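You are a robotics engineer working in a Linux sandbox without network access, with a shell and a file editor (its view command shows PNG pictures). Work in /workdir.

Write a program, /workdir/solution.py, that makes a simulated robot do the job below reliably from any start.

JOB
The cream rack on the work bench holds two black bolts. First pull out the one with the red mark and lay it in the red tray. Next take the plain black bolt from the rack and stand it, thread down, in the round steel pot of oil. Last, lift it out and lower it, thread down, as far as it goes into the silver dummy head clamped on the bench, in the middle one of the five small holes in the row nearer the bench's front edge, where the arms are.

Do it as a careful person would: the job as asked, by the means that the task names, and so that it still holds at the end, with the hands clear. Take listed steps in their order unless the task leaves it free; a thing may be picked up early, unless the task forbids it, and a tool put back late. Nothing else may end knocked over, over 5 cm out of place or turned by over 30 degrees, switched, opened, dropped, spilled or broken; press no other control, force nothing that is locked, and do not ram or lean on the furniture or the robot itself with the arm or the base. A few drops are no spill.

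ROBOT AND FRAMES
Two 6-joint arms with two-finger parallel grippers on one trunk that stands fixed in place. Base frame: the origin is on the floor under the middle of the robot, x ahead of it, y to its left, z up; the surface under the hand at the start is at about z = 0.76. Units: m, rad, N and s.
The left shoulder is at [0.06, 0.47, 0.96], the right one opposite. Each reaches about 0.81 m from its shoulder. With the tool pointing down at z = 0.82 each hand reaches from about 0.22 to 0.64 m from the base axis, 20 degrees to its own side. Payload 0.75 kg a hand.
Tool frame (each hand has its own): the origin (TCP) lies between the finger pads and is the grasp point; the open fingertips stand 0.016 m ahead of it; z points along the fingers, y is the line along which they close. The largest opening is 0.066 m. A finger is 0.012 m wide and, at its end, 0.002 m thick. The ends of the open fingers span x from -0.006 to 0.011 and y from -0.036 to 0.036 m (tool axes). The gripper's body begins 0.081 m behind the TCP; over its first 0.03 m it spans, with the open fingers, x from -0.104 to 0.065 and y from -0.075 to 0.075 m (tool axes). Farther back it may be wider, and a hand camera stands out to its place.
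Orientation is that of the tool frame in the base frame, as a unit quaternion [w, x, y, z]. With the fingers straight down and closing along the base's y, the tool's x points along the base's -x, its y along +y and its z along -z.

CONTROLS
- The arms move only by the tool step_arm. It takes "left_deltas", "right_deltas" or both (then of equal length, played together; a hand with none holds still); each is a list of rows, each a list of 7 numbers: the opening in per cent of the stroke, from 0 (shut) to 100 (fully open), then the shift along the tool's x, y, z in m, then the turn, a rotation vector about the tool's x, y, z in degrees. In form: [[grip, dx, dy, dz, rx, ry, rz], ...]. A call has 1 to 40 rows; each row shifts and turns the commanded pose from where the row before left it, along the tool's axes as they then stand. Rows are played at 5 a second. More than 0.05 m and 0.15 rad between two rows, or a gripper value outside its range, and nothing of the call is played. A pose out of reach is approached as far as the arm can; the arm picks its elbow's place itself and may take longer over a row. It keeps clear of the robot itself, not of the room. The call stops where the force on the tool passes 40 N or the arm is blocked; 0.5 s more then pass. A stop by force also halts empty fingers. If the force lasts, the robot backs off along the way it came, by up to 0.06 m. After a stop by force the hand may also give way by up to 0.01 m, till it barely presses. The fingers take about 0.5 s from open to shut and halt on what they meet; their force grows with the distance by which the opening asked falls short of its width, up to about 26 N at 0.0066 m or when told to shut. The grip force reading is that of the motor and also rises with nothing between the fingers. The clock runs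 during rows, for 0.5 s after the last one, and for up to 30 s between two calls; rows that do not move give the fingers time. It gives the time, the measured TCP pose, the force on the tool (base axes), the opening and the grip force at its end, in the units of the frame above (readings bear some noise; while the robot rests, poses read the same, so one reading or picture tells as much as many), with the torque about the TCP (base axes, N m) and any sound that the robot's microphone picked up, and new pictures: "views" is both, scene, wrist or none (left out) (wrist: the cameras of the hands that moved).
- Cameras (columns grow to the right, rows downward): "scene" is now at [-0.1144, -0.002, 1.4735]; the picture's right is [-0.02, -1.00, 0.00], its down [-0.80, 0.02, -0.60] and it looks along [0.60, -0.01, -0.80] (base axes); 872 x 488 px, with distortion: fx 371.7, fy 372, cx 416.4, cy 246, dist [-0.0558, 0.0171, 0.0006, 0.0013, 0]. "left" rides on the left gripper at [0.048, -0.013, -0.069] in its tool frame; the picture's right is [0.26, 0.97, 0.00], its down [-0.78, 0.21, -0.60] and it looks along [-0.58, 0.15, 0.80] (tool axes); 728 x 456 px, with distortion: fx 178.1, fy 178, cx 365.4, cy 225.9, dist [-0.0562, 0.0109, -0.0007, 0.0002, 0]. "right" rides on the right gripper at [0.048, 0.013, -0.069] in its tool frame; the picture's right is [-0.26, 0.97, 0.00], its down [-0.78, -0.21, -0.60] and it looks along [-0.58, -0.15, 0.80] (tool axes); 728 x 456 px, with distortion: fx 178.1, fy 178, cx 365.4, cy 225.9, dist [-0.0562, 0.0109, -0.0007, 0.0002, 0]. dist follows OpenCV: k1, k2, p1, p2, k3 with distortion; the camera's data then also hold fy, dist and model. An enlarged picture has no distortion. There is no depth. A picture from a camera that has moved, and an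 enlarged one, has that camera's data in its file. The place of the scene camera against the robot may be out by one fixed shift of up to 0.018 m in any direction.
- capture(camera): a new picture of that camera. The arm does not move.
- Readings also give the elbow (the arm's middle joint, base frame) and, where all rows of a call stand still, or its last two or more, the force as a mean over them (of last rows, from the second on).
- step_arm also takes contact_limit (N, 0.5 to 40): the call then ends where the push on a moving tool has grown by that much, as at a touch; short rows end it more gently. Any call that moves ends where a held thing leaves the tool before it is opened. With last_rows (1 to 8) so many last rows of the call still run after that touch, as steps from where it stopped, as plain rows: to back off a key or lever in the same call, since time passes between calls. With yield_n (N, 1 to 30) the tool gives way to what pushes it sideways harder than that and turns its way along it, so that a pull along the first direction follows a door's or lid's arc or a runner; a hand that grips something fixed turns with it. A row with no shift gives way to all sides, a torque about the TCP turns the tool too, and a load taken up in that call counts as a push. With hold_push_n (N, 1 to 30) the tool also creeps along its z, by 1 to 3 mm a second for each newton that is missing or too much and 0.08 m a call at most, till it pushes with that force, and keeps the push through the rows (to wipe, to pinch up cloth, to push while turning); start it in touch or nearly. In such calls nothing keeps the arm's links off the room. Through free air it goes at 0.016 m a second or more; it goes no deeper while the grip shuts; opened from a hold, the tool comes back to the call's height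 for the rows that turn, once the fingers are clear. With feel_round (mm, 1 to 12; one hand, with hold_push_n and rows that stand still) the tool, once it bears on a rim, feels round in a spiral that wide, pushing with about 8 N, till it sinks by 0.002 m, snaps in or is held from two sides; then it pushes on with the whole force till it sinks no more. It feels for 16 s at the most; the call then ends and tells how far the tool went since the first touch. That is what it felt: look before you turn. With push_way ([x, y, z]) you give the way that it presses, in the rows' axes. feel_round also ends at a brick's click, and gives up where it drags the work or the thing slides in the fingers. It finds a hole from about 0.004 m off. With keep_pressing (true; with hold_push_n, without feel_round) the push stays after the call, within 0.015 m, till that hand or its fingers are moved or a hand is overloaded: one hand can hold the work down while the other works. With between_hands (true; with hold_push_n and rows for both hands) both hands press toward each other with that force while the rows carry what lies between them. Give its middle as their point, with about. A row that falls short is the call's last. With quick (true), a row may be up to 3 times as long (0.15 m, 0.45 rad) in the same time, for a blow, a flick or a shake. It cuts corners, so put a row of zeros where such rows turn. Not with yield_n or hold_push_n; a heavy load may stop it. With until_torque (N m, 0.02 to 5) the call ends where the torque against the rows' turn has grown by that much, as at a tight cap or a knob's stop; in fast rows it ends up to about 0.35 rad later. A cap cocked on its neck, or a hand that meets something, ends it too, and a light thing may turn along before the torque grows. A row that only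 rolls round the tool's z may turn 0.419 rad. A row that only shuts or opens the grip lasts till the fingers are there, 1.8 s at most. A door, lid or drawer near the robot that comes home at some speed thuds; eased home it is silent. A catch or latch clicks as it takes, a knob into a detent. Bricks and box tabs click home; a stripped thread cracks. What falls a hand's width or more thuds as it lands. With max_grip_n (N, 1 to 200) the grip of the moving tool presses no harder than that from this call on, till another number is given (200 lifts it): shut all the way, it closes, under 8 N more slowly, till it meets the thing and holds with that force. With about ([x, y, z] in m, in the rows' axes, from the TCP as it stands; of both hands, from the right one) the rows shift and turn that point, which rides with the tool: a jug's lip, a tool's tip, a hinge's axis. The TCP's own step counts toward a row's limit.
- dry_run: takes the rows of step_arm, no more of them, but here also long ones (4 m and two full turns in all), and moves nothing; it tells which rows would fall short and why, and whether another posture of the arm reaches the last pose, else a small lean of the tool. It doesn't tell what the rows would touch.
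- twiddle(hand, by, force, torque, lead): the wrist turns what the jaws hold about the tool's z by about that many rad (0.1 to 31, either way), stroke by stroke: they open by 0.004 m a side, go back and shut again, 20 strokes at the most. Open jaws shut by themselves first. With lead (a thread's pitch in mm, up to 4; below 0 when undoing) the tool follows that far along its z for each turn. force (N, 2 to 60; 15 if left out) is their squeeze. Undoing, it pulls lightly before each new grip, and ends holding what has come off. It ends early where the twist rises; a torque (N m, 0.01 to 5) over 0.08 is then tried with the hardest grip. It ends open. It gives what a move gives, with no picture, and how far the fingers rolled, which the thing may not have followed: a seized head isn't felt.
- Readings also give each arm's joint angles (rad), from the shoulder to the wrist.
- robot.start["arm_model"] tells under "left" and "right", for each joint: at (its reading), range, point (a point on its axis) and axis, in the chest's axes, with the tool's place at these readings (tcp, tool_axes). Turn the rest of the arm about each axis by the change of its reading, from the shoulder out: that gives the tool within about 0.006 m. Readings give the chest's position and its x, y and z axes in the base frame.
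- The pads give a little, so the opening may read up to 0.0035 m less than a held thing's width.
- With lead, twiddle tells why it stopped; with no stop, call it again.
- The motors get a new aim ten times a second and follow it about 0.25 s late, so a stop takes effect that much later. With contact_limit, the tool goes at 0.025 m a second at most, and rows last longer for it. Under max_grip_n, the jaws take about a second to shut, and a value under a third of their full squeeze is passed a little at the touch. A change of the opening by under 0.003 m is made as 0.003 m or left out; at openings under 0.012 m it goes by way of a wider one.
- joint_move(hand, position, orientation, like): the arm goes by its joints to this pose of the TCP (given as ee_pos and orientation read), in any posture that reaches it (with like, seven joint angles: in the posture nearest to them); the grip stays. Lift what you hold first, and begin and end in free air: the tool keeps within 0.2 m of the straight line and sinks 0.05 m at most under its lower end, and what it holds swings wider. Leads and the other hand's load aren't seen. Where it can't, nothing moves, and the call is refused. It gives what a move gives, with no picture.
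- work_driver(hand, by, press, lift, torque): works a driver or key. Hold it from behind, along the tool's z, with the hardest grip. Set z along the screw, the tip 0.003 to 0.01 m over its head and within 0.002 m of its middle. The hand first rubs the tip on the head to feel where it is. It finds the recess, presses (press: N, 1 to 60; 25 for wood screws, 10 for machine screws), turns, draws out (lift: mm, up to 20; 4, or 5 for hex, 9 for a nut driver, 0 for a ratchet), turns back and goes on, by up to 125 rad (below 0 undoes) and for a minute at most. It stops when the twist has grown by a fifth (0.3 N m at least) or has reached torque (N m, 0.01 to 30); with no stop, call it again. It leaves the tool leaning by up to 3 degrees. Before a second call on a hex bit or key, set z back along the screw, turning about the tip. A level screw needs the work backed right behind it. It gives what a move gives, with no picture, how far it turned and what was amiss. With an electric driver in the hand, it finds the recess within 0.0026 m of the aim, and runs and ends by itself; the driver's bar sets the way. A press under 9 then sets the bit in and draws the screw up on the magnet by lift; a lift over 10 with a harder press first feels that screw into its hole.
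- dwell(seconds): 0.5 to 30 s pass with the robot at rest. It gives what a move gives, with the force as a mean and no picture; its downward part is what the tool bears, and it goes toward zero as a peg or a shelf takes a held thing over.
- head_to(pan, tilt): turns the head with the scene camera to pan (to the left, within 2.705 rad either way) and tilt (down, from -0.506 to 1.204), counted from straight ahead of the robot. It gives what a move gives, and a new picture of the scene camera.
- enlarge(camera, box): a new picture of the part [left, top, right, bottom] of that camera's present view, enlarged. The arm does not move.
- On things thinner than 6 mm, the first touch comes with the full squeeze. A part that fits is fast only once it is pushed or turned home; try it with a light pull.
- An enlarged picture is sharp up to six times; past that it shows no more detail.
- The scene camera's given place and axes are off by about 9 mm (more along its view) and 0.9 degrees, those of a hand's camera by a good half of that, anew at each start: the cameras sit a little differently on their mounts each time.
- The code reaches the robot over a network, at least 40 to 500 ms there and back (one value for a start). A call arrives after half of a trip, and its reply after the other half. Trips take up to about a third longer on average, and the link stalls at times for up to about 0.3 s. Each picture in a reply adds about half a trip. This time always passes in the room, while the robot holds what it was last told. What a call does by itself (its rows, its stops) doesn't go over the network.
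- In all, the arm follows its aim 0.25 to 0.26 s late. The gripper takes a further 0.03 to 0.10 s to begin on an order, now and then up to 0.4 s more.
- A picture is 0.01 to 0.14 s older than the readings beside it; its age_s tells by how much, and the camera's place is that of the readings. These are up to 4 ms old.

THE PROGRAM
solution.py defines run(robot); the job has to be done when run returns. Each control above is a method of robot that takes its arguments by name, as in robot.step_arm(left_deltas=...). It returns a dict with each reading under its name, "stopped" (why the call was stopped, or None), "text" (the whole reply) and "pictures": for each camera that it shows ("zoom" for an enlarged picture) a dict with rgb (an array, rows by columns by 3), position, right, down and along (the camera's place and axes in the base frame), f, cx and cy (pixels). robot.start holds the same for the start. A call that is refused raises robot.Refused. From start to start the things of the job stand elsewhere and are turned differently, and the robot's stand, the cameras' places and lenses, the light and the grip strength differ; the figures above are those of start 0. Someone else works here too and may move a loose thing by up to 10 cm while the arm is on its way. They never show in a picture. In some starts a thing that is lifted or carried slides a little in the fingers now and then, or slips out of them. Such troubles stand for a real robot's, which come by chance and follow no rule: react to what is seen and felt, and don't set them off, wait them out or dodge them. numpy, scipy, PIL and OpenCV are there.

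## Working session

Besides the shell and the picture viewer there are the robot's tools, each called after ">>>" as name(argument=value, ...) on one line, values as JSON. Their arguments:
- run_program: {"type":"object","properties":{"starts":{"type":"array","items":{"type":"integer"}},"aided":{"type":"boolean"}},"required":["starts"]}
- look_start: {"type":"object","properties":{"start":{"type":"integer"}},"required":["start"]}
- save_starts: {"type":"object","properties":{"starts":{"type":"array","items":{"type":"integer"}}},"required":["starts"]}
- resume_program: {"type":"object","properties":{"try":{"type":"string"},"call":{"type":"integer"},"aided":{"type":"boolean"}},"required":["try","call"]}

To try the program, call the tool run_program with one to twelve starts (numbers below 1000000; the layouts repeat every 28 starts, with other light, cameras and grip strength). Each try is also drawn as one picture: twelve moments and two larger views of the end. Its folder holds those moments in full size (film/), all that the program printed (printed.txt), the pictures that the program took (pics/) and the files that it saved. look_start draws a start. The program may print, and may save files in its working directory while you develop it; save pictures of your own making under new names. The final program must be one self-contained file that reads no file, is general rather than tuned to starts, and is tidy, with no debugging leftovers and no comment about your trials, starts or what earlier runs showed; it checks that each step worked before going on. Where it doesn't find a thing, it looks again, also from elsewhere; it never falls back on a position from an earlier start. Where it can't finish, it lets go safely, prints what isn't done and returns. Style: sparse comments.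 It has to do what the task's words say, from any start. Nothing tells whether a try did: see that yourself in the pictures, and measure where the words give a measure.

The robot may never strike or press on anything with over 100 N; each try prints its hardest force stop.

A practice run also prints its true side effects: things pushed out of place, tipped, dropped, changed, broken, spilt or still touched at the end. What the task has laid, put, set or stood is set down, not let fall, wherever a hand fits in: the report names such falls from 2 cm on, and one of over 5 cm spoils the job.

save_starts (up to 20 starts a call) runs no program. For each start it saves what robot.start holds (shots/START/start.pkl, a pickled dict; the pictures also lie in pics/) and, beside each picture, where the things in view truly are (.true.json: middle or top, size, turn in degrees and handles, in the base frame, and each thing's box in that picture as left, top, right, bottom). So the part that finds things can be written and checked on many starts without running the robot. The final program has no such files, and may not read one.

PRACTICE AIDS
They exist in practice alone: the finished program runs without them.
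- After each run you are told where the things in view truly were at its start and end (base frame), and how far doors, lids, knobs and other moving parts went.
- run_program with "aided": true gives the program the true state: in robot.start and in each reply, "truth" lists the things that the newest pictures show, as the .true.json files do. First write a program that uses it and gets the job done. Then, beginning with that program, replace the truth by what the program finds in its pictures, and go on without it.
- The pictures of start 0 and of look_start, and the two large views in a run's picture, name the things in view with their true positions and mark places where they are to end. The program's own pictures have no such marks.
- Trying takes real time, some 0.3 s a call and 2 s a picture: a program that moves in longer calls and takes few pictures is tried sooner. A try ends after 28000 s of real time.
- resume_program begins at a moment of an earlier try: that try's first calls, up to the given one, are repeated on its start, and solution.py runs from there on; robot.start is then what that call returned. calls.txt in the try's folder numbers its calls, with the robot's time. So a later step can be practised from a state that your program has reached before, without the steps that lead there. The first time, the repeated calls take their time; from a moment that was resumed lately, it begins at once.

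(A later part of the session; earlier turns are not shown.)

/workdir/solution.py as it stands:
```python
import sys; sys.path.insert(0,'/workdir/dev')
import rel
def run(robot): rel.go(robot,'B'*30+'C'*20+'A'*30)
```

```bash
cd /workdir; ls; ls src dev; wc -l src/*.py; cat dev/final.sh dev/mk.sh dev/go.sh dev/drop.sh
```

```text
dev
pics
runs
shots
solution.py
src
start0
tmp
dev:
__pycache__
base.py
core.py
core_old.py
drop.sh
e1.py
e2.py
e3.py
e4.py
e5.py
e6.py
ed.py
final.sh
go.sh
mk.sh
mont.py
pnp.py
post.py
pot.sh
potx.py
rel.py
tracing.py
wrap.py

src:
a_kin.py
b_cal.py
b_see.py
c_arm.py
d_cell.py
e_plan.py
f_job.py
g_run.py
  245 src/a_kin.py
  332 src/b_cal.py
  244 src/b_see.py
  136 src/c_arm.py
  169 src/d_cell.py
  150 src/e_plan.py
  514 src/f_job.py
   15 src/g_run.py
 1805 total
#!/bin/bash
cd /workdir; cat src/[a-z]_*.py | grep -v '\.last = ' > solution.py
python -c "import ast;ast.parse(open('solution.py').read())"; wc -l solution.py; awk 'length>130{print FILENAME": "FNR": "length}' solution.py
#!/bin/bash
cd /workdir; cat src/[a-z]_*.py > dev/core.py
#!/bin/bash
# go.sh [RUN CALL]: write the dev stub
cd /workdir; bash dev/mk.sh
if [ -n "$1" ]; then R="wrap.Resume(robot,'$1',$2)"; else R=robot; fi
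cat > solution.py <<F
import sys; sys.path.insert(0,'/workdir/dev')
import wrap, core, tracing
tracing.install()
def run(robot):
    core.run(wrap.Proxy($R))
F
#!/bin/bash
# drop.sh SEED: dev stub with one deliberate slip per run
cd /workdir; bash dev/mk.sh
cat > solution.py <<G
import sys; sys.path.insert(0,'/workdir/dev')
import wrap, core, tracing, numpy as np
tracing.install()
def run(robot):
    r=np.random.default_rng([$1,int(robot.start['pictures']['scene']['rgb'].sum())])
    plan=str(r.choice(${2:-['lay_in_tray','lay_in_tray','stand_in_pot','set_in_head']})),round(r.uniform(0.1,1),2)
    print('drop plan',plan); tracing.drops(*plan)
    core.run(wrap.Dropper(robot))
G
```

```bash
cd /workdir; cat src/f_job.py src/g_run.py
```

```text
# ---------------------------------------------------------------- handling bolts

class Handler(Cell):
    """Finds, picks up, hands over and carries bolts."""

    # Cost, height over the tip, slant, and how far ahead of the TCP the bolt is.
    GRIPS = [(cost, grip_of(height, slant * DEG, ahead)) for cost, height, slant, ahead in (
        (0, 0.064, 30, 0.003), (0, 0.08, 30, 0.002), (0, 0.095, 35, 0.002), (0.5, 0.103, 35, 0.002),
        (1, 0.108, 35, 0.004), (0.5, 0.066, 45, 0.002), (0.5, 0.085, 50, 0.002), (1.5, 0.1, 50, 0.004),
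        (1.5, 0.07, 25, 0.007), (2, 0.11, 35, 0.008), (3, 0.11, 22, 0.007))]
    TIP_GRIPS = [(cost + 2 * (height < 0.05), grip_of(height, slant * DEG, 0.012))
                 for height in (0.035, 0.06, 0.085, 0.11) for cost, slant in ((0, 30), (1, 10), (8, -15), (8, -40))]
    HANDOVER_COST, ASIDE_COST = 5.0, 30.0
    # Spreads for measure_bolt.
    HELD = (0.003, 0.0008, 0.006, 6 * DEG, 0.6 * DEG)
    DIPPED = (0.003, 0.0008, 0.0007, 6 * DEG, 0.6 * DEG)
    RESTING = (0.002, 0.002, 0.0006, 1.5 * DEG, 1.5 * DEG)
    ROLLED = (0.001, 0.025, 0.006, DEG, 12 * DEG)
    STOOD = (0.003, 0.003, 0.0006, 3 * DEG, 3 * DEG)
    SUNK = (0.0005, 0.0005, 0.01, 0.5 * DEG, 0.5 * DEG)
    ADRIFT = (0.008, 0.008, 0.008, 8 * DEG, 8 * DEG)

    def screened(self, view, spare):
        dark = [part for bolt in self.bolts.values() if bolt is not spare for part in bolt.boxes()]
        if spare.lost:  # the fence beyond the bench's end looks like bolts
            dark.append(box(self.cal.place('rack'), (-1, -2, BENCH - RACK_TOP - 0.01), (1, -0.19, BENCH - RACK_TOP)))
        return view.screen(self.furniture(0), dark)

    def sight_of(self, point):
        return self.aimed('scene').eye, point

    def scene_views(self, points):
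        """Views of the points as things stand, then with the arms aside and the head turned."""
        yield self.look('scene', points, 0.03)
        for arm in self.arms.values():
            self.park(arm)
        for pan in (0.3, -0.3, 0.0):
            self.turn_head(pan, 0.85)
            yield self.look('scene', points, 0.03)

    def outlooks(self, points):
        return itertools.chain(self.scene_views(points), self.hand_views(points, 0.26, 0.03))

    def tour(self, first):
        """Views of the bench from the hands, part by part, beginning at that place."""
        places = sorted(lattice((0.33, -0.3, BENCH), (0.6, 0.3, BENCH), 0.31), key=lambda p: np.linalg.norm(p - first))
        for p in (first, *places):
            yield from itertools.islice(self.hand_views(p, 0.24, 0.22), 1)

    def hand_views(self, points, distance, margin):
        """Views of the points from each free hand, the nearer one first."""
        point = np.reshape(points, (-1, 3)).mean(0)
        for arm in sorted(self.arms.values(), key=lambda arm: np.linalg.norm(SHOULDER[arm.hand] - point)):
            poses = [backed(pointing(point, bearing(arm.hand, point), pitch * DEG), distance + more)
                     for more in (0, 0.05, 0.1) for pitch in (80, 65, 50)]
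            q = next((q for T in poses for q in postures(arm.hand, T)
                      if strain(q) < 2 and self.room(arm.hand, q) > 0.04), None)
            if not arm.held and q is not None:
                arm.grip(STROKE)
                self.travel(arm, q)
                self.call('dwell', seconds=0.5)
                view = self.look(arm.hand, points, margin)
                self.park(arm)
                yield view

    def search(self, bolt):
        """Find a bolt that has fallen or been moved."""
        last = np.clip(bolt.ends.mean(0), (0.3, -0.45, BENCH), (0.7, 0.55, BENCH + 0.03))
        self.turn_head(0.0, 0.85)
        for points, views, fit in self.leads(bolt, last):
            views.append(self.screened(self.look('scene', points, 0.06), bolt))
            for view in self.hand_views(points, 0.17, 0.05):
                views.append(self.screened(view, bolt))
                pose = fit(views)
                if pose is not None:
                    bolt.rest, bolt.lost = settled(pose, view.eye, self.furniture(0)), False
                    return
        raise Trouble(f'the {bolt.name} bolt is not in sight')

    def leads(self, bolt, last):
        """Places where a lost bolt may be, each with the views so far and the way to fit it to them."""
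        if np.linalg.norm(last[:2] - self.pot[:2, 3]) < 0.08:
            mouth = apply(self.pot, lattice((-0.04, -0.04, 0), (0.04, 0.04, 0.02), 1))
            yield mouth, [], lambda views: fit_leaning(views, self.pot)
        boxes = self.furniture(0)
        scene = (self.look('scene', p, 0.22).keep_changes(self.bare_bench) for p in (last, None))
        for view in itertools.chain(scene, self.tour(last)):
            rough = spot_bolt(self.screened(view, bolt), boxes)
            if rough is not None:
                ends, so_far = apply(rough, BOLT_ENDS), [] if view.camera == 'scene' else [view]
                yield ends, so_far, lambda views: triangulate_bolt(views, view.eye, ends, boxes)

    def views_of(self, bolt, *hands):
        self.call('dwell', seconds=0.5)
        if bolt.holder:
            bolt.holder.check_load()
        return [self.screened(self.look(camera, bolt.ends, 0.035), bolt) for camera in ('scene', *hands)]

    def measure(self, bolt, views, spread):
        """Correct what is known of the bolt's pose. Tells whether the views show it."""
        pose = measure_bolt(views, bolt.pose, spread)
        if pose is not None and bolt.holder:
            bolt.in_hand = inverse(bolt.holder.tool) @ pose
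        elif pose is not None:
            bolt.rest = settled(pose, views[-1].eye, self.furniture(0))
        return pose is not None

    def sighted(self, bolt, spread=RESTING, *hands):
        """Measure a resting bolt, with more views while its place is hidden. If it is not there, it is lost."""
        views, more = self.views_of(bolt, *hands), self.outlooks(bolt.ends)
        while not self.measure(bolt, views, spread):
            hidden = sum(view.sees(apply(bolt.pose, np.outer(STATIONS, UP))).sum() for view in views) < 32
            view = next(more, None) if hidden else None
            if view is None:
                bolt.lost, bolt.snug = True, False
                return False
            views.append(self.screened(view, bolt))
        return True

    def rated_grips(self, bolt, goal, grips):
        """For each hand the grips, each with the cost of getting from it to the goal."""
        boxes = self.obstacles(None, bolt)

        def direct(grips):
            return {hand: [best_stance(hand, [grip], goal, boxes, 0.09) for grip in grips] for hand in HANDS}

        def indirect(hand, grip):
            onward = [s.cost for s in takers[OTHER[hand]] if s and room_between(grip, s.in_hand) > 0.004]
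            return self.HANDOVER_COST + min(onward, default=self.ASIDE_COST)

        takers = direct(self.GRIPS)
        stances = takers if grips is self.GRIPS else direct(grips)
        return {hand: [(min(stance.cost if stance else np.inf, cost + indirect(hand, grip)), grip)
                       for (cost, grip), stance in zip(grips, stances[hand])] for hand in HANDS}

    def way_out(self, bolt):
        """The shift that frees a resting bolt: upwards, and away from what its lower end leans against."""
        axis, lower = bolt.pose[:3, 2], min(bolt.ends, key=lambda end: end[2])
        on_head = (np.abs(apply(inverse(self.cal.place('head')), lower)[:2]) < (0.1, 0.23)).all()
        rise = max((HEAD_TOP if on_head else RACK_TOP) + 0.028 - lower[2], 0.03)
        return rise * (UP + 0.5 * axis[2] * axis * [1, 1, 0])

    def seize(self, bolt, stance):
        """Look at the bolt from close by, bring the fingers round it and shut them."""
        arm = self.arms[stance.hand]
        arm.grip(stance.opening)
        self.go(arm, backed(stance.tool), stance.q)
        expected, spread = bolt.pose, self.HELD if bolt.holder else self.RESTING if bolt.snug else self.ADRIFT
        if not self.measure(bolt, self.views_of(bolt, arm.hand), spread):
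            bolt.lost, bolt.snug = not bolt.holder, False
            raise Trouble(f'the {bolt.name} bolt is not where it was')
        T = refit(stance.tool, stance.in_hand, bolt.pose)
        if np.linalg.norm(gap(stance.tool, T) * [1, 1, 1, 0.1, 0.1, 0.1]) > 0.012:
            raise Trouble(f'the {bolt.name} bolt has moved by {np.linalg.norm(gap(expected, bolt.pose)[:3]):.3f} m')
        for tolerance in (0.002, 0.003, 0.006):
            if arm.ease(backed(T, 0.04), backed(T, 0.03)) or arm.glide(T):
                raise Trouble(f'the {arm.hand} hand was stopped before the {bolt.name} bolt')
            if np.linalg.norm(gap(T, arm.tool)[:3] * [1, 1, 0.7]) < tolerance:
                break
            arm.glide(backed(T, 0.04))
        else:
            raise Trouble(f'the {arm.hand} hand does not get to the {bolt.name} bolt')
        self.clamp(bolt, arm)

    def clamp(self, bolt, arm):
        pose = bolt.pose
        arm.grip(0)
        if not 0.006 < arm.width < 0.0125:
            self.withdraw(arm)
            raise Trouble(f'the {arm.hand} hand did not close on the shank of the {bolt.name} bolt')
        if bolt.holder:
            self.release(bolt)
        tip, axis = (inverse(arm.tool) @ pose)[:3, [3, 2]].T
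        bolt.in_hand = frame(tip * [1, 0, 1], turn([0, np.arctan2(axis[0], axis[2]), 0]))
        bolt.holder, arm.held = arm, bolt
        bolt.snug = bolt.set_down = False

    def release(self, bolt, opening=OPENING):
        arm = bolt.holder
        bolt.let_go()
        bolt.set_down = True
        arm.grip(opening)

    def withdraw(self, arm, opening=OPENING):
        if arm.opening < opening:
            arm.grip(opening)
        arm.glide(backed(arm.tool))

    def pick_up(self, bolt, goal):
        """Take a resting bolt: well within the fingers if there is room, else by their tips, brushing its floor."""
        manners = (self.GRIPS, OPENING, 0), (self.TIP_GRIPS, 0.02, 0.002), (self.TIP_GRIPS, 0.017, 0.005)
        for grips, opening, brush in manners:
            source = Goal([(0, bolt.pose)], self.way_out(bolt), opening, self.sight_of(bolt.ends.mean(0)))
            boxes = [(shifted(T, -brush * UP), half) for T, half in self.obstacles(None, bolt)]
            rated = self.rated_grips(bolt, goal, grips)
            stances = [best_stance(hand, rated[hand], source, boxes) for hand in HANDS]
            stance = min(filter(None, stances), key=lambda s: s.cost, default=None)
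            if stance:
                break
        else:
            raise Trouble(f'no hand can get at the {bolt.name} bolt')
        self.park(self.arms[OTHER[stance.hand]])
        self.seize(bolt, stance)
        if bolt.holder.glide(shifted(bolt.holder.tool, source.lift), step=0.008):
            raise Trouble(f'the {bolt.name} bolt does not come free')

    def hand_over(self, bolt, goal):
        giver, taker = bolt.holder, self.arms[OTHER[bolt.holder.hand]]
        across = flat(np.sign(SHOULDER[taker.hand][1]) * 80 * DEG)
        grips = [(cost, grip) for cost, grip in self.rated_grips(bolt, goal, self.GRIPS)[taker.hand]
                 if cost < self.ASIDE_COST and room_between(bolt.in_hand, grip) > 0]
        boxes, plans = self.obstacles(None, bolt), []
        for x, y in ((0.38, 0), (0.36, 0.06), (0.36, -0.06)):
            place = [(0, frame((x, y, POT_RIM + 0.06)))]
            facing = Goal(place, 0 * UP, taste=lambda T: -30 * unit(T[:3, 2] * [1, 1, 0]) @ across)
            offer = best_stance(giver.hand, [(0, bolt.in_hand)], facing, boxes)
            giver_boxes = offer and arm_boxes(giver.hand, links(giver.hand, offer.q), giver.width)
            take = offer and best_stance(taker.hand, grips, Goal(place, 0 * UP), boxes + giver_boxes)
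            if take:
                plans.append((offer.cost + take.cost, offer, take))
        if not plans:
            return self.set_aside(bolt)
        _, offer, take = min(plans, key=lambda plan: plan[0])
        self.park(taker)
        self.go(giver, offer.tool, offer.q)
        self.check_hold(bolt)
        self.seize(bolt, take._replace(tool=refit(take.tool, take.in_hand, bolt.pose)))
        self.withdraw(giver)
        self.park(giver)

    def set_aside(self, bolt):
        """Lay the held bolt on a free part of the bench."""
        arm, boxes = bolt.holder, self.obstacles(None, bolt)
        places = lattice((0.29, -0.35, BENCH), (0.37, 0.35, BENCH), 0.1)
        spots = [lying(p, flat(way * DEG)) for p in places for way in range(0, 360, 60)]
        rooms = [clearance(apply(T, BOLT_POINTS), boxes[1:]) for T in spots]
        poses = [(100 * max(0.05 - room, 0) + 500 * rise, shifted(T, rise * UP))
                 for T, room in zip(spots, rooms) if room > 0.02 for rise in (0.006, 0.013)]
        stance = best_stance(arm.hand, [(0, bolt.in_hand)], Goal(poses, 0.05 * UP, 0.018), boxes)
        if stance is None:
            raise Trouble(f'there is no place to lay the {bolt.name} bolt aside')
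        self.park(self.arms[OTHER[arm.hand]])
        self.go(arm, shifted(stance.tool, 0.05 * UP), stance.q)
        self.lower(bolt, stance.tool)

    def check_hold(self, bolt, spread=HELD):
        if not self.measure(bolt, self.views_of(bolt, bolt.holder.hand), spread):
            raise Trouble(f'the {bolt.name} bolt does not show in the {bolt.holder.hand} hand')

    def carry(self, bolt, goal_now, look_again):
        """Bring the bolt over its goal, and see both from there. Gives the tool's pose at the goal."""
        for _ in range(6):
            goal = goal_now()
            if not bolt.holder:
                self.pick_up(bolt, goal)
            arm = bolt.holder
            stance = best_stance(arm.hand, [(0, bolt.in_hand)], goal, self.obstacles(None, bolt))
            if stance is None:
                self.hand_over(bolt, goal)
                continue
            self.park(self.arms[OTHER[arm.hand]])
            self.go(arm, shifted(stance.tool, goal.lift), stance.q)
            self.check_hold(bolt)
            look_again()
            planned = stance.tool @ stance.in_hand
            pose = min((pose for _, pose in goal_now().poses), key=lambda p: np.linalg.norm(p[:3, 3] - planned[:3, 3]))
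            T = refit(stance.tool, bolt.in_hand, pose)
            if np.linalg.norm(gap(stance.tool, T) * [1, 1, 1, 0.1, 0.1, 0.1]) < 0.008:
                return T
        raise Trouble(f'the {bolt.name} bolt cannot be brought to its place')

    def steady(self, bolt, T, tolerance):
        """Bring the held bolt down to where it is with the tool at T, its ends within the tolerance."""
        arm = bolt.holder
        ends = apply(bolt.in_hand, [(0, 0, 0), 0.07 * UP])
        for _ in range(6):
            if arm.ease(T, shifted(T, -0.012 * UP)):
                raise Trouble(f'the {arm.hand} arm was stopped')
            miss = apply(arm.tool, ends) - apply(T, ends)
            if np.linalg.norm(miss * [1, 1, 0.3], axis=1).max() < tolerance:
                break

    def lower(self, bolt, T):
        """Lay the bolt down with the tool at T, and leave it."""
        arm = bolt.holder
        self.steady(bolt, shifted(T, 0.04 * UP), 0.0025)
        if arm.glide(T, step=0.008) or np.linalg.norm(arm.tool[:3, 3] - T[:3, 3]) > 0.006:
            raise Trouble(f'the {bolt.name} bolt does not go down to its place')
        self.release(bolt, 0.018)
        self.withdraw(arm, 0.018)
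        arm.glide(shifted(arm.tool, 0.04 * UP))


# ---------------------------------------------------------------- the job

class Job(Handler):

    ATTEMPTS = 10

    def prepare(self):
        for arm in self.arms.values():
            arm.anchor(arm.q)
            self.park(arm)
        self.cal, self.bolts = Calibration(), {}
        self.survey()
        for arm in self.arms.values():
            self.calibrate(arm)
            self.park(arm)
        self.bare_bench = self.turn_head(0.0, 0.85)
        self.find_bolts()
        self.find('tray')
        self.find('pot')

    def find_bolts(self):
        """Find the two bolts in the rack and tell them apart by the red band on one head."""
        holes = apply(self.cal.place('rack'), HOLES['rack'][:, :3])
        tips = holes + (RACK_FLOOR - RACK_TOP) * UP
        for view in self.outlooks(np.vstack([holes, tips + BOLT_LENGTH * UP])):
            self.learn(view)
            found = []
            for _ in range(2):
                view.screen(self.fixtures(), [part for bolt in found for part in bolt.boxes()])
                evidence, sight = bolt_evidence(view, tips, np.tile(UP, (len(tips), 1)), 0.002)
                best = np.argmax(evidence - 0.25 * sight)
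                if evidence[best] > max(0.4 * sight[best], 3):
                    found.append(Bolt('', frame(tips[best])))
            redness = [band_redness(view, bolt.pose) for bolt in found]
            if len(found) == 2 and max(redness) > 0.3 > min(redness):
                for bolt, red in zip(found, redness):
                    bolt.name, bolt.snug = 'red-marked' if red > 0.3 else 'plain', True
                    self.bolts[bolt.name] = bolt
                return
        raise Trouble('the rack does not show one red-marked and one plain bolt')

    def find(self, name):
        """Find the tray or the pot: first where it was last seen, then anywhere on the bench."""
        last, finder = getattr(self, name), {'tray': find_tray, 'pot': find_pot}[name]
        place = np.array([0.35, 0, BENCH]) if last is None else last[:3, 3] - 0.02 * UP
        near = [] if last is None else [self.look('scene', place, 0.14)]
        wide = self.scene_views(lattice((0.2, -0.4, BENCH), (0.55, 0.45, BENCH), 1))
        for view in itertools.chain(near, wide, self.tour(place)):
            bolts = [part for bolt in self.bolts.values() for part in bolt.boxes()]
            found = finder(view.screen(self.fixtures(), bolts))
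            if found is not None:
                return setattr(self, name, found)
        raise Trouble(f'the {name} is not in sight')

    def tray_goal(self):
        poses = [(abs(swerve) / 30 + 150 * (rise - 0.007),
                  self.tray @ frame((TRAY_FLOOR - TRAY_RIM + rise) * UP, turn((swerve + end) * DEG * UP))
                  @ frame((-0.073, 0, 0), turn([0, 84 * DEG, 0])))
                 for swerve in (-15, 0, 15) for end in (0, 180) for rise in (0.007, 0.013)]
        return Goal(poses, 0.05 * UP, 0.018, self.sight_of(self.tray[:3, 3]))

    def pot_goal(self):
        return Goal([(0, frame((*self.pot[:2, 3], POT_FLOOR)))], 0.09 * UP, sight=self.sight_of(self.pot[:3, 3]))

    def hole(self):
        """The frame at the mouth of the middle hole in the head's front row."""
        head = self.cal.place('head')
        middles = [head @ frame((x, y, 0)) for x, y, _, radius in HOLES['head'] if y == 0 and radius < 0.01]
        return min(middles, key=lambda T: T[0, 3])

    def hole_goal(self):
        hole = self.hole()
        eye, mouth = self.sight_of(hole[:3, 3])
        view = unit((mouth - eye) * [1, 1, 0])
        poses = [(cost, hole @ frame(-depth * UP)) for cost, depth in ((0, 0.088), (2, 0.084))]
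        return Goal(poses, 0.115 * UP, sight=(eye, mouth), taste=lambda T: 4 * (1 - abs(T[:3, 1] @ view)))

    def lay_in_tray(self):
        bolt = self.bolts['red-marked']
        T = self.carry(bolt, self.tray_goal, lambda: self.find('tray'))
        arm = bolt.holder
        self.lower(bolt, T)
        self.find('tray')
        way = self.tray[:3, 0] * np.sign(self.tray[:3, 0] @ bolt.pose[:3, 2])
        bolt.rest = lying(self.tray[:3, 3] + (TRAY_FLOOR - TRAY_RIM) * UP, way)
        self.confirm(bolt, self.in_tray, self.ROLLED, arm.hand)

    def in_tray(self, bolt):
        ends = apply(inverse(self.tray), bolt.ends)
        return (np.abs(ends[:, :2]) < TRAY_HALF + 0.003).all() and (ends[:, 2] < -0.015).all()

    def confirm(self, bolt, test, spread, *hands):
        """See that the released bolt is where it should be."""
        if not self.sighted(bolt, spread, *hands):
            raise Trouble(f'the {bolt.name} bolt does not show where it was let go')
        if not test(bolt):
            raise Trouble(f'the {bolt.name} bolt did not stay in its place')

    def stand_in_pot(self):
        bolt = self.bolts['plain']
        T = self.carry(bolt, self.pot_goal, lambda: self.find('pot'))
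        arm, upright = bolt.holder, frame((*self.pot[:2, 3], POT_FLOOR - 0.002))
        if arm.glide(shifted(T, 0.025 * UP), step=0.008):
            raise Trouble('the plain bolt does not go down into the pot')
        for _ in range(4):
            self.steady(bolt, shifted(T, 0.012 * UP), 0.0012)
            self.check_hold(bolt, self.DIPPED)
            T = refit(T, bolt.in_hand, upright)
            if bolt.lean < 1.2 * DEG:
                break
        if arm.glide(T, step=0.003, free=False) or bolt.pose[2, 3] > POT_FLOOR + 0.005:
            raise Trouble("the plain bolt does not reach the pot's floor")
        self.release(bolt, 0.017)  # the fingers stop the bolt if it rocks
        bolt.rest = frame((*bolt.pose[:2, 3], POT_FLOOR))
        self.call('dwell', seconds=2)
        self.withdraw(arm)
        self.find('pot')
        self.confirm(bolt, self.in_pot, self.STOOD, arm.hand)
        bolt.snug = True

    def in_pot(self, bolt):
        tip = bolt.pose[:3, 3]
        return np.linalg.norm(tip[:2] - self.pot[:2, 3]) < POT_RADIUS + 0.005 and tip[2] < POT_FLOOR + 0.01

    def set_in_head(self):
        bolt = self.bolts['plain']
        T = self.carry(bolt, self.hole_goal, lambda: None)
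        arm = bolt.holder

        def at(depth):
            return refit(T, bolt.in_hand, self.hole() @ frame(-depth * UP))

        def tip():
            return apply(inverse(self.hole()), bolt.pose[:3, 3])

        for _ in range(8):
            self.steady(bolt, at(-0.008), 0.0009)
            views = self.views_of(bolt, arm.hand)
            for view in views:
                self.learn(view)
            if not self.measure(bolt, views, self.HELD):
                raise Trouble('the plain bolt does not show over the hole')
            if np.linalg.norm(tip()[:2]) < 0.0012 and tip()[2] > 0.002:
                if not arm.glide(at(0.008), step=0.003, free=False) and tip()[2] < -0.004:
                    break
                arm.glide(at(-0.015))
        else:
            raise Trouble('the plain bolt does not find the hole')
        room = clearance(apply(at(0.08), hand_points(arm.hand, round(1000 * OPENING))), self.fixtures())
        depth = min(0.08 + room - 0.002, HOLE_DEPTH)
        for stage in (0.04, 0.07, depth):
            if arm.glide(at(stage), step=0.005, free=False) or tip()[2] > 0.007 - stage:
                raise Trouble('the plain bolt sticks in the hole')
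        self.release(bolt)
        self.call('dwell', seconds=1)
        self.withdraw(arm, 0.036)
        bolt.rest = self.hole() @ frame(-HOLE_DEPTH * UP)
        self.park(arm)
        self.confirm(bolt, self.in_hole, self.SUNK)

    def in_hole(self, bolt):
        top = apply(inverse(self.hole()), bolt.ends[1])
        return np.linalg.norm(top[:2]) < 0.005 and top[2] < BOLT_LENGTH - HOLE_DEPTH + 0.004

    def clear_hands(self):
        """Get both hands into free air, and the empty ones out of the way."""
        for arm in sorted(self.arms.values(), key=lambda arm: arm.held is not None):
            with contextlib.suppress(Trouble):
                if arm.held and arm.held.ends[:, 2].min() < HEAD_TOP + 0.01:
                    arm.glide(shifted(arm.tool, self.way_out(arm.held)), step=0.008)
                elif not arm.held and clearance(arm.points(), self.obstacles(arm.hand)) < 0.015:
                    self.withdraw(arm)
            if not arm.held:
                self.park(arm)

    def recover(self):
        """Take stock after a mishap."""
        self.clear_hands()
        self.find('tray')
        self.find('pot')
        for bolt in self.bolts.values():
            if not bolt.holder and not bolt.lost:
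                self.sighted(bolt)
        for bolt in self.bolts.values():
            if bolt.lost:
                self.search(bolt)

    def give_up(self):
        """Let go of what is held: on a free part of the bench, or else lowered where it is."""
        self.persist(self.clear_hands)
        for arm in self.arms.values():
            with contextlib.suppress(Trouble):
                if arm.held:
                    self.set_aside(arm.held)
            with contextlib.suppress(Trouble):
                while arm.held:
                    room = clearance(np.vstack([arm.points(), apply(arm.held.pose, BOLT_POINTS)]), self.furniture(0))
                    height = arm.tool[2, 3]
                    stopped = room < 0.004 or arm.glide(shifted(arm.tool, -room * UP), step=0.008)
                    if stopped or arm.tool[2, 3] > height - 0.001:
                        break
            if arm.held:
                self.release(arm.held, 0.018)
        self.persist(self.clear_hands)

    def persist(self, step, name=None, in_place=None, fresh=True):
        """Try the step till it has worked. A bolt that fell into its place is left there only in the end."""
        for attempt in range(self.ATTEMPTS):
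            try:
                if name and (attempt or not fresh):
                    self.recover()
                    bolt = self.bolts[name]
                    if not bolt.holder and in_place(bolt) and (bolt.set_down or attempt > 3):
                        return True
                step()
                return True
            except (Trouble, self.robot.Refused) as trouble:
                print(f'Trouble: {trouble}')
        return False


def run(robot):
    job = Job(robot)
    tray, head = (job.lay_in_tray, 'red-marked', job.in_tray), (job.set_in_head, 'plain', job.in_hole)
    steps = {'finding the things on the bench': (job.prepare,),
             'laying the red-marked bolt in the tray': tray,
             'standing the plain bolt in the oil': (job.stand_in_pot, 'plain', job.in_pot),
             'lowering the plain bolt into the dummy head': head,
             'seeing the red-marked bolt still in the tray': (*tray, False),
             'seeing the plain bolt still in the dummy head': (*head, False)}
    for count, step in enumerate(steps.values()):
        if not job.persist(*step):
            job.give_up()
            print('Not done:', '; '.join(list(steps)[count:]))
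            return
    print('Done')
```

```bash
cd /workdir; cat src/c_arm.py src/d_cell.py src/e_plan.py
```

```text
# ---------------------------------------------------------------- arms

class Arm:
    """One arm. Each joint is aimed past its goal by as much as it sticks and sags."""

    SAG = np.array([0, -0.21, -0.1, -0.5, -0.55, 0]) * DEG
    FRICTION = np.array([0.17, 0.45, 0.3, 0.32, 0.27, 0.3]) * DEG
    LOAD_FRICTION = np.array([0, 0.1, 0.06, 0, 0, 0]) * DEG

    def __init__(self, cell, hand):
        self.cell, self.hand = cell, hand
        self.read()
        self.aim = self.q.copy()
        self.opening = STROKE
        self.bias = np.zeros((2, 6))
        self.held = None

    def read(self):
        reply, hand = self.cell.reply, self.hand
        q = np.delete(reply[hand + '_joint angles'], 2) * SIGN[hand]
        w, x, y, z = reply[hand + '_orientation']
        T = frame(reply[hand + '_ee_pos'], Rotation.from_quat([x, y, z, w]).as_matrix())
        weight = np.r_[[5.0] * 3, [0.5] * 3]
        J = slopes(lambda v: weight * gap(T, forward(hand, v)), q)
        self.q = q - np.linalg.solve(J.T @ J + np.eye(6), J.T @ (weight * gap(T, forward(hand, q))))
        self.width = reply[hand + '_width']

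    @property
    def tool(self):
        return self.cell.cal.links(self.hand, self.q)[2]

    @property
    def slipped(self):
        return self.held is not None and self.width < 0.005

    def check_load(self):
        if self.slipped:
            bolt = self.held
            bolt.let_go()
            bolt.lost = True
            raise Trouble(f'the {bolt.name} bolt slipped out of the {self.hand} hand')

    def boxes(self):
        return arm_boxes(self.hand, self.cell.cal.links(self.hand, self.q), self.width)

    def points(self):
        return arm_points(self.hand, self.cell.cal.links(self.hand, self.q), self.width)

    def lag(self, q, way):
        load = gravity_load(self.hand, q)
        return (self.SAG * load + way * (self.FRICTION + self.LOAD_FRICTION * np.abs(load))
                + self.bias[0] * (1 - way) / 2 + self.bias[1] * (1 + way) / 2)

    def learn_lag(self, way):
        miss = np.clip(0.7 * (self.aim - self.q - self.lag(self.q, way)), -0.5 * DEG, 0.5 * DEG)
        self.bias = np.clip(self.bias + miss * np.array([way < -0.9, way > 0.9]), -1.5 * DEG, 1.5 * DEG)

    def play(self, aims, rest=1):
        """Play one row for each aim. Gives the reason for a stop, or None."""
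        grip = float(np.clip(100 * self.opening / STROKE, 0, 100))
        poses = [forward(self.hand, q) for q in [self.aim, *aims]]
        rows = []
        for A, B in zip(poses, poses[1:]):
            step = gap(A, B)
            parts = int(max(np.linalg.norm(step[:3]) / 0.04, np.linalg.norm(step[3:]) / 0.12)) + 1
            for k in range(parts):
                step = gap(between(A, B, k / parts), between(A, B, (k + 1) / parts))
                rows.append([grip, *step[:3].tolist(), *(step[3:] / DEG).tolist()])
        rows += [[grip, 0, 0, 0, 0, 0, 0]] * rest
        for first in range(0, len(rows), 40):
            stop = self.cell.call('step_arm', views='none', **{self.hand + '_deltas': rows[first:first + 40]})
            if stop or self.slipped:
                self.aim = self.q + self.lag(self.q, np.zeros(6))
                self.anchor(self.q)
                self.check_load()
                return stop
        if len(aims):
            self.aim = aims[-1]
        return None

    def anchor(self, q):
        """Command a near posture outright, which rows cannot do: their errors add up."""
        aim = q + self.lag(q, np.tanh((q - self.q) / (0.5 * DEG)))
        T = forward(self.hand, aim)
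        x, y, z, w = Rotation.from_matrix(T[:3, :3]).as_quat().tolist()
        try:
            stop = self.cell.call('joint_move', hand=self.hand, position=T[:3, 3].tolist(), orientation=[w, x, y, z],
                                  like=np.insert(aim * SIGN[self.hand], 2, 0).tolist())
        except self.cell.robot.Refused:
            return
        self.aim = self.q + self.lag(self.q, np.zeros(6)) if stop else aim

    def follow(self, stops):
        """Go from posture to posture, easing off and on at each."""
        aims, start = [], self.q
        for stop in stops:
            way = np.tanh((stop - start) / (0.5 * DEG))
            count = int(np.abs((stop - start) * [1.6, 1.6, 1.3, 0.7, 1, 0.7]).max() / (4.5 * DEG)) + 2
            part = np.arange(1, count + 1) / count
            aims += [q + self.lag(q, way) for q in start + np.outer(part - np.sin(2 * np.pi * part) / 10, stop - start)]
            start = stop
        return self.play(aims)

    def glide(self, T, step=0.012, free=True):
        """Move the tool along a straight line to T."""
        start = self.tool
        way_to_go = gap(start, T)
        count = int(max(np.linalg.norm(way_to_go[:3]), 0.3 * np.linalg.norm(way_to_go[3:])) / step) + 1
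        q, aims = self.q, []
        for k in range(1, count + 1):
            previous, q = q, self.cell.cal.joints_for(self.hand, between(start, T, k / count), q)
            way = np.tanh((q - previous) * count / (0.1 * DEG))
            aims.append(q + self.lag(q, way))
        stop = self.play(aims)
        if free and not stop:
            self.learn_lag(way)
        return stop

    def ease(self, T, onward):
        """Come to T with each joint already going the way that leads on to the onward pose."""
        goal = self.cell.cal.joints_for(self.hand, T, self.q)
        ahead = self.cell.cal.joints_for(self.hand, onward, goal) - goal
        way = np.where(ahead < 0, -1.0, 1.0)
        run_up = way * np.maximum(np.abs(ahead), 0.7 * DEG)
        aims = [goal - run_up + self.lag(goal, -way)] * 3
        aims += [goal - part * run_up + self.lag(goal, way) for part in (1, 0.75, 0.5, 0.25, 0)]
        stop = self.play(aims)
        if not stop:
            self.learn_lag(way)
        return stop

    def grip(self, opening):
        self.opening = opening
        return self.play([], rest=3)


# ---------------------------------------------------------------- the cell

class Cell:
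    """The robot with what it knows of the bench."""

    # Where the hands go to be calibrated: place from the head, swerve, pitch and roll in degrees.
    SHOWS = ((-0.22, 0.08, 0.16, 0, 85, 0), (-0.25, 0.1, 0.14, 20, 75, 55), (-0.1, 0.0, 0.15, -15, 50, -40),
             (-0.22, -0.02, 0.13, 25, 30, 10), (-0.3, -0.19, 0.13, 35, 55, 0), (-0.26, 0.06, 0.18, -10, 80, -55),
             (-0.25, 0.17, 0.11, -10, 35, 0), (-0.18, 0.05, 0.15, 0, 60, 30), (-0.3, 0.12, 0.15, 10, 70, 0))

    def __init__(self, robot):
        self.robot = robot
        self.reply = robot.start
        self.cal = Calibration()
        self.arms = {hand: Arm(self, hand) for hand in HANDS}
        self.lens = {name: View(name, picture) for name, picture in robot.start['pictures'].items()}
        self.mount = {hand: inverse(forward(hand, arm.q)) @ self.lens[hand].reading for hand, arm in self.arms.items()}
        self.tray = self.pot = self.bare_bench = None
        self.bolts = {}

    def call(self, control, **arguments):
        self.reply = getattr(self.robot, control)(**arguments)
        for arm in self.arms.values():
            arm.read()
        return self.reply['stopped'] or ('out of reach' if 'out of reach' in self.reply['text'] else None)

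    def joints(self, camera):
        return self.arms[camera].q if camera in self.arms else None

    def placed(self, view):
        view.pose = self.cal.camera(view.camera, view.reading, self.joints(view.camera))
        return view

    def turn_head(self, pan, tilt):
        self.call('head_to', pan=pan, tilt=tilt)
        self.lens['scene'] = View('scene', self.reply['pictures']['scene'])
        return self.placed(self.lens['scene'])

    def aimed(self, camera):
        """The camera's lens at its present pose."""
        if camera in self.arms:
            self.lens[camera].reading = forward(camera, self.arms[camera].q) @ self.mount[camera]
        return self.placed(self.lens[camera])

    def look(self, camera, points=None, margin=0.02):
        """A new picture, enlarged round the points if they fill only a part of it."""
        picture = None
        if points is not None:
            lens = self.aimed(camera)
            points = np.reshape(points, (-1, 3))
            size = np.array(lens.grey.shape[::-1])
            pixels, pad = lens.project(points), margin * lens.scale(points)[:, None]
            low, high = np.clip((pixels - pad).min(0), 0, size), np.clip((pixels + pad).max(0), 0, size)
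            half = size / 2 * max(((high - low) / size).max(), 1 / 6)
            if half[0] < 0.4 * size[0]:
                middle = np.clip((low + high) / 2, half, size - half)
                corners = np.r_[middle - half, middle + half].round().astype(int).tolist()
                picture = self.robot.enlarge(camera=camera, box=corners)['pictures']['zoom']
        view = self.placed(View(camera, picture or self.robot.capture(camera=camera)['pictures'][camera]))
        view.arms = [part for arm in self.arms.values() for part in arm.boxes()]
        return view

    def learn(self, view):
        return self.cal.learn(view, self.joints(view.camera))

    # Obstacles

    def fixtures(self):
        head, rack = self.cal.place('head'), self.cal.place('rack')
        room = np.eye(4)
        return [box(room, (-1, -2, 0), (2, 2, BENCH)),
                box(room, (-0.5, -0.7, 0), (0.185, 0.7, 0.835)),
                *(box(frame(SHOULDER[hand]), (-0.085, -0.085, -0.2), (0.085, 0.085, 0.03)) for hand in HANDS),
                box(head, (-0.1, -0.245, -0.2), (0.12, 0.225, 0)),
                box(head, (-0.125, -0.25, -0.2), (-0.1, 0.25, -0.06)),
                box(head, (-0.125, -0.19, -0.2), (-0.085, -0.12, 0.014)),
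                box(head, (-0.125, 0.15, -0.2), (-0.085, 0.25, 0.014)),
                box(head, (-0.19, 0.235, -0.2), (0.2, 0.8, -0.095)),
                box(head, (-0.15, 0.255, -0.2), (0.2, 0.8, 0.185)),
                box(rack, (-0.125, -0.044, -0.1), (0.125, 0.044, 0)),
                box(rack, (-0.125, -0.21, -0.1), (0.16, -0.075, 0.014)),
                box(rack, (-0.105, -0.21, -0.1), (0.16, -0.092, 0.026)),
                box(rack, (0.02, -0.21, -0.1), (0.16, -0.075, 0.07))]

    def furniture(self, pad=0.006):
        """Boxes round the fixtures, the tray and the pot, whose walls are padded."""
        boxes = self.fixtures()
        if self.tray is not None:
            x, y = TRAY_HALF
            for spin, (a, b) in zip(AZIMUTHS[::9], ((x, y), (y, x)) * 2):
                wall = (a - pad / 2 - 0.001, -b - 1.5 * pad, -0.06), (a + 1.5 * pad + 0.001, b + 1.5 * pad, 0)
                boxes.append(box(self.tray @ spin, *wall))
            boxes.append(box(self.tray, (-x, -y, -0.1), (x, y, TRAY_FLOOR - TRAY_RIM)))
        if self.pot is not None:
            wall = (POT_RADIUS - 0.001 - 2 * pad, -0.011, -0.1), (POT_RADIUS + 0.001, 0.011, 0)
            boxes += [box(self.pot @ spin, *wall) for spin in AZIMUTHS[::3]]
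        return boxes

    def obstacles(self, hand=None, spare=None):
        """Boxes round all that this hand has to keep clear of; with no hand, the arms are left out."""
        boxes = self.furniture()
        for bolt in self.bolts.values():
            if bolt is not spare and not (bolt.holder and hand in (None, bolt.holder.hand)):
                boxes += bolt.boxes()
        return boxes + (self.arms[OTHER[hand]].boxes() if hand else [])

    def room(self, hand, q):
        return clearance(arm_points(hand, links(hand, q), STROKE), self.obstacles(hand))

    def travel(self, arm, goal):
        """Bring the arm to that posture, round what is in the way."""
        boxes = self.obstacles(arm.hand)
        for _ in range(3):
            stops = next(filter(None, (route(arm, goal, boxes, margin) for margin in (0.025, 0.015, 0.007))), None)
            if stops is None:
                raise Trouble(f'the {arm.hand} arm has no free way')
            stop = arm.follow(stops)
            if not stop and np.abs(arm.q - goal).max() < 5 * DEG:
                return arm.anchor(goal)
            if abs(arm.q[4]) < 8 * DEG:  # rows can stick where the wrist is straight
                arm.anchor(np.r_[arm.q[:4], 10 * DEG * np.sign(goal[4]), arm.q[5]])
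            elif stop:
                break
            else:
                arm.anchor(arm.q)
        raise Trouble(f'the {arm.hand} arm was stopped on its way')

    def go(self, arm, T, near):
        self.travel(arm, self.cal.joints_for(arm.hand, T, near))

    def park(self, arm):
        if np.abs(arm.q - parking(arm.hand)).max() > 0.05:
            self.travel(arm, parking(arm.hand))

    def calibrate(self, arm):
        """Show the hand's camera the holes from several sides."""
        side = np.sign(SHOULDER[arm.hand][1])
        head = self.cal.place('head')
        learnt = 0
        for x, y, z, swerve, pitch, roll in self.SHOWS:
            p = apply(head, (x, y if side > 0 else -y - 0.15, z))
            T = pointing(p, bearing(arm.hand, p) + side * swerve * DEG, pitch * DEG, side * roll * DEG)
            q = min(postures(arm.hand, T), key=strain, default=None)
            if q is not None and self.room(arm.hand, q) > 0.035:
                self.travel(arm, q)
                self.call('dwell', seconds=0.5)
                learnt += self.learn(self.look(arm.hand))
            if learnt == 7:
                break
        if learnt < 3:
            raise Trouble(f"the {arm.hand} hand's camera does not find the holes")

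    def survey(self):
        """Find the head and the rack with the scene camera."""
        for pan in (0.0, -0.25, 0.25):
            self.turn_head(pan, 0.85)
            views = [self.look('scene', [(0.42, y, 0.83), (0.8, y, 0.87)], 0.03) for y in (-0.25, 0.12)]
            found = {name: find_pattern(views, name, top) for name, top in (('head', HEAD_TOP), ('rack', RACK_TOP))}
            if all(found.values()):
                break
        else:
            raise Trouble('the dummy head or the rack is not in sight')
        for name, top in (('head', HEAD_TOP), ('rack', RACK_TOP)):
            x, y, yaw = found[name]
            self.cal.x[self.cal.PART[name]] = x, y, top, yaw
        if not self.learn(self.look('scene', self.cal.holes()[:, :3], 0.03)):
            raise Trouble('the holes of the head and the rack cannot be measured')


# ---------------------------------------------------------------- planning

class Bolt:
    """A bolt's frame has its origin at the tip and its z towards the head."""

    def __init__(self, name, pose):
        self.name, self.rest = name, pose
        self.holder = self.in_hand = None
        self.snug = self.lost = self.set_down = False

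    @property
    def pose(self):
        return self.holder.tool @ self.in_hand if self.holder else self.rest

    @property
    def ends(self):
        return apply(self.pose, BOLT_ENDS)

    @property
    def lean(self):
        return np.arccos(min(self.pose[2, 2], 1))

    def let_go(self):
        self.rest = self.pose
        self.holder.held = None
        self.holder = None

    def boxes(self):
        parts = [] if self.lost else [(0.007, 0), (0.009, SHANK_LENGTH - 0.01)]
        return [box(self.pose, (-r, -r, low), (r, r, BOLT_LENGTH)) for r, low in parts]


BOLT_POINTS = lattice((-0.005, -0.005, 0), (0.005, 0.005, BOLT_LENGTH), 0.024)
AZIMUTHS = np.array([frame(R=turn(angle * DEG * UP)) for angle in range(0, 360, 10)])
OPENING = 0.028
Goal = namedtuple('Goal', 'poses lift opening sight taste', defaults=(OPENING, None, lambda T: 0.0))
Stance = namedtuple('Stance', 'cost hand in_hand tool q opening')


def lying(p, way):
    """The frame of a bolt that lies on a level surface at p, with its head that way."""
    return pointing(p + 0.0075 * UP, np.arctan2(way[1], way[0]), -2 * DEG) @ frame(-BOLT_LENGTH / 2 * UP)


def grip_of(height, slant, ahead):
    """The bolt's frame in that of a tool which holds it so high over its tip, slanting towards the tip."""
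    return inverse(pointing(height * UP, 0, slant) @ frame(-ahead * UP))


def backed(T, distance=0.05):
    return T @ frame(-distance * UP)


def strain(q):
    """How awkward a posture is."""
    return (max(0, 1 - abs(q[4]) / (28 * DEG)) * 2 + max(0, 1 - q[2] / (56 * DEG)) * 6
            + (q[3] / 2) ** 2 + (q[5] / 3) ** 2 + (q[4] / 2.5) ** 2
            + 6 * np.clip(0.25 - np.minimum(q - LOWEST, HIGHEST - q), 0, None).sum())


def refit(tool, in_hand, pose):
    """The tool pose nearest to this one that has the bolt at the pose."""
    x = pose[:3, :3].T @ (tool @ in_hand)[:3, 0]
    return pose @ frame(R=turn(np.arctan2(x[1], x[0]) * UP)) @ inverse(in_hand)


def room_between(given, taken):
    """The room between two hands that face each other on one bolt with these grips."""
    taker = apply(frame(R=turn(np.pi * UP)) @ inverse(taken), hand_points('left', 9))
    return clearance(taker, hand_boxes('right', inverse(given), 0.009))


def best_stance(hand, grips, goal, boxes, reserve=0.0):
    """The best way to have the fingers on a bolt at the goal, with room to back off and to lift, or None.

    Grips, and the goal's poses, come as pairs of a cost and a frame. The reserve, in rad, allows for a grip
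    that turns out a little different.
    """
    found = []
    for (grip_cost, in_hand), (pose_cost, pose) in itertools.product(grips, goal.poses):
        tools = pose @ AZIMUTHS @ inverse(in_hand)
        for T in tools[tools[:, 2, 2] < 0.1]:
            found += [(grip_cost + pose_cost + goal.taste(T), strain(q), in_hand, T, q) for q in postures(hand, T)]
    best = None
    for cost, awkward, in_hand, T, q in sorted(found, key=lambda f: f[0] + f[1]):
        if best and cost + awkward > best.cost:
            break
        ends = T, backed(T), shifted(T, goal.lift / 2), shifted(T, goal.lift)
        way = [posture_near(hand, end, q, 0.08 + reserve) for end in ends]
        if any(w is None or w[4] * np.sign(q[4]) < 11 * DEG + reserve / 2 or np.abs(w - q).max() > 0.8 for w in way):
            continue
        room = 0.02
        for w in way:
            if room > 0:
                points = arm_points(hand, links(hand, w), goal.opening)
                room = min(room, clearance(points, boxes))
        cost += max(map(strain, way)) + 3 * (1 - room / 0.02) ** 2
        if goal.sight is not None:
            eye, target = goal.sight
            cost += 4 * max(0, 1 - np.linalg.norm(np.cross(points - eye, unit(target - eye)), axis=1).min() / 0.04)
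        if room > 0.015 * reserve and (best is None or cost < best.cost):
            best = Stance(cost, hand, in_hand, T, q, goal.opening)
    return best


def parking(hand):
    p = np.array([0.29, 0.42 * np.sign(SHOULDER[hand][1]), 1.1])
    return posture_near(hand, pointing(p, bearing(hand, p), 80 * DEG), np.zeros(6))


def route(arm, goal, boxes, margin):
    """Postures by way of which the arm, with what it holds, swings to the goal that clear of the boxes, or None."""
    hand, start = arm.hand, arm.q

    def survey(q):
        frames = arm.cell.cal.links(hand, q)
        points = arm_points(hand, frames, max(arm.width, arm.opening))
        if arm.held:
            points = np.vstack([points, apply(frames[2] @ arm.held.in_hand, BOLT_POINTS)])
        return frames[2][:3, 3], clearance(points, boxes)

    ends = [survey(start), survey(goal)]

    def clear(q):
        p, room = survey(q)
        return room > min(margin, *(0.7 * min(r, 2 * r) - 0.001 + 10 * margin * np.linalg.norm(p - e) for e, r in ends))

    def length(a, b):
        return np.linalg.norm((a - b) * [0.7, 0.7, 0.5, 0.2, 0.25, 0.15])

    stops = [start, goal, parking(hand)]
    for q, rise, back in itertools.product((start, goal), (0.05, 0.12, 0.2), (0, 0.08)):
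        stops.append(posture_near(hand, backed(shifted(forward(hand, q), rise * UP), back), q))
    random = np.random.default_rng(0)
    stops += [np.clip(q + random.normal(0, 0.4, 6), LOWEST + 0.1, HIGHEST - 0.1) for q in (start, goal) * 10]
    stops = stops[:2] + [q for q in stops[2:] if q is not None and clear(q)]

    @functools.cache
    def free(i, j):
        parts = np.linspace(0, 1, int(length(stops[i], stops[j]) / 0.02) + 3)[1:-1]
        return all(clear(stops[i] + k * (stops[j] - stops[i])) for k in random.permutation(parts))

    chains = [(0, *middle, 1) for n in range(4) for middle in itertools.permutations(range(2, len(stops)), n)
              if n < 3 or middle[1] == 2]
    for chain in sorted(chains, key=lambda c: sum(length(stops[i], stops[j]) + 0.03 for i, j in zip(c, c[1:]))):
        if all(free(i, j) for i, j in zip(chain, chain[1:])):
            return [stops[i] for i in chain[1:]]
    return None
```

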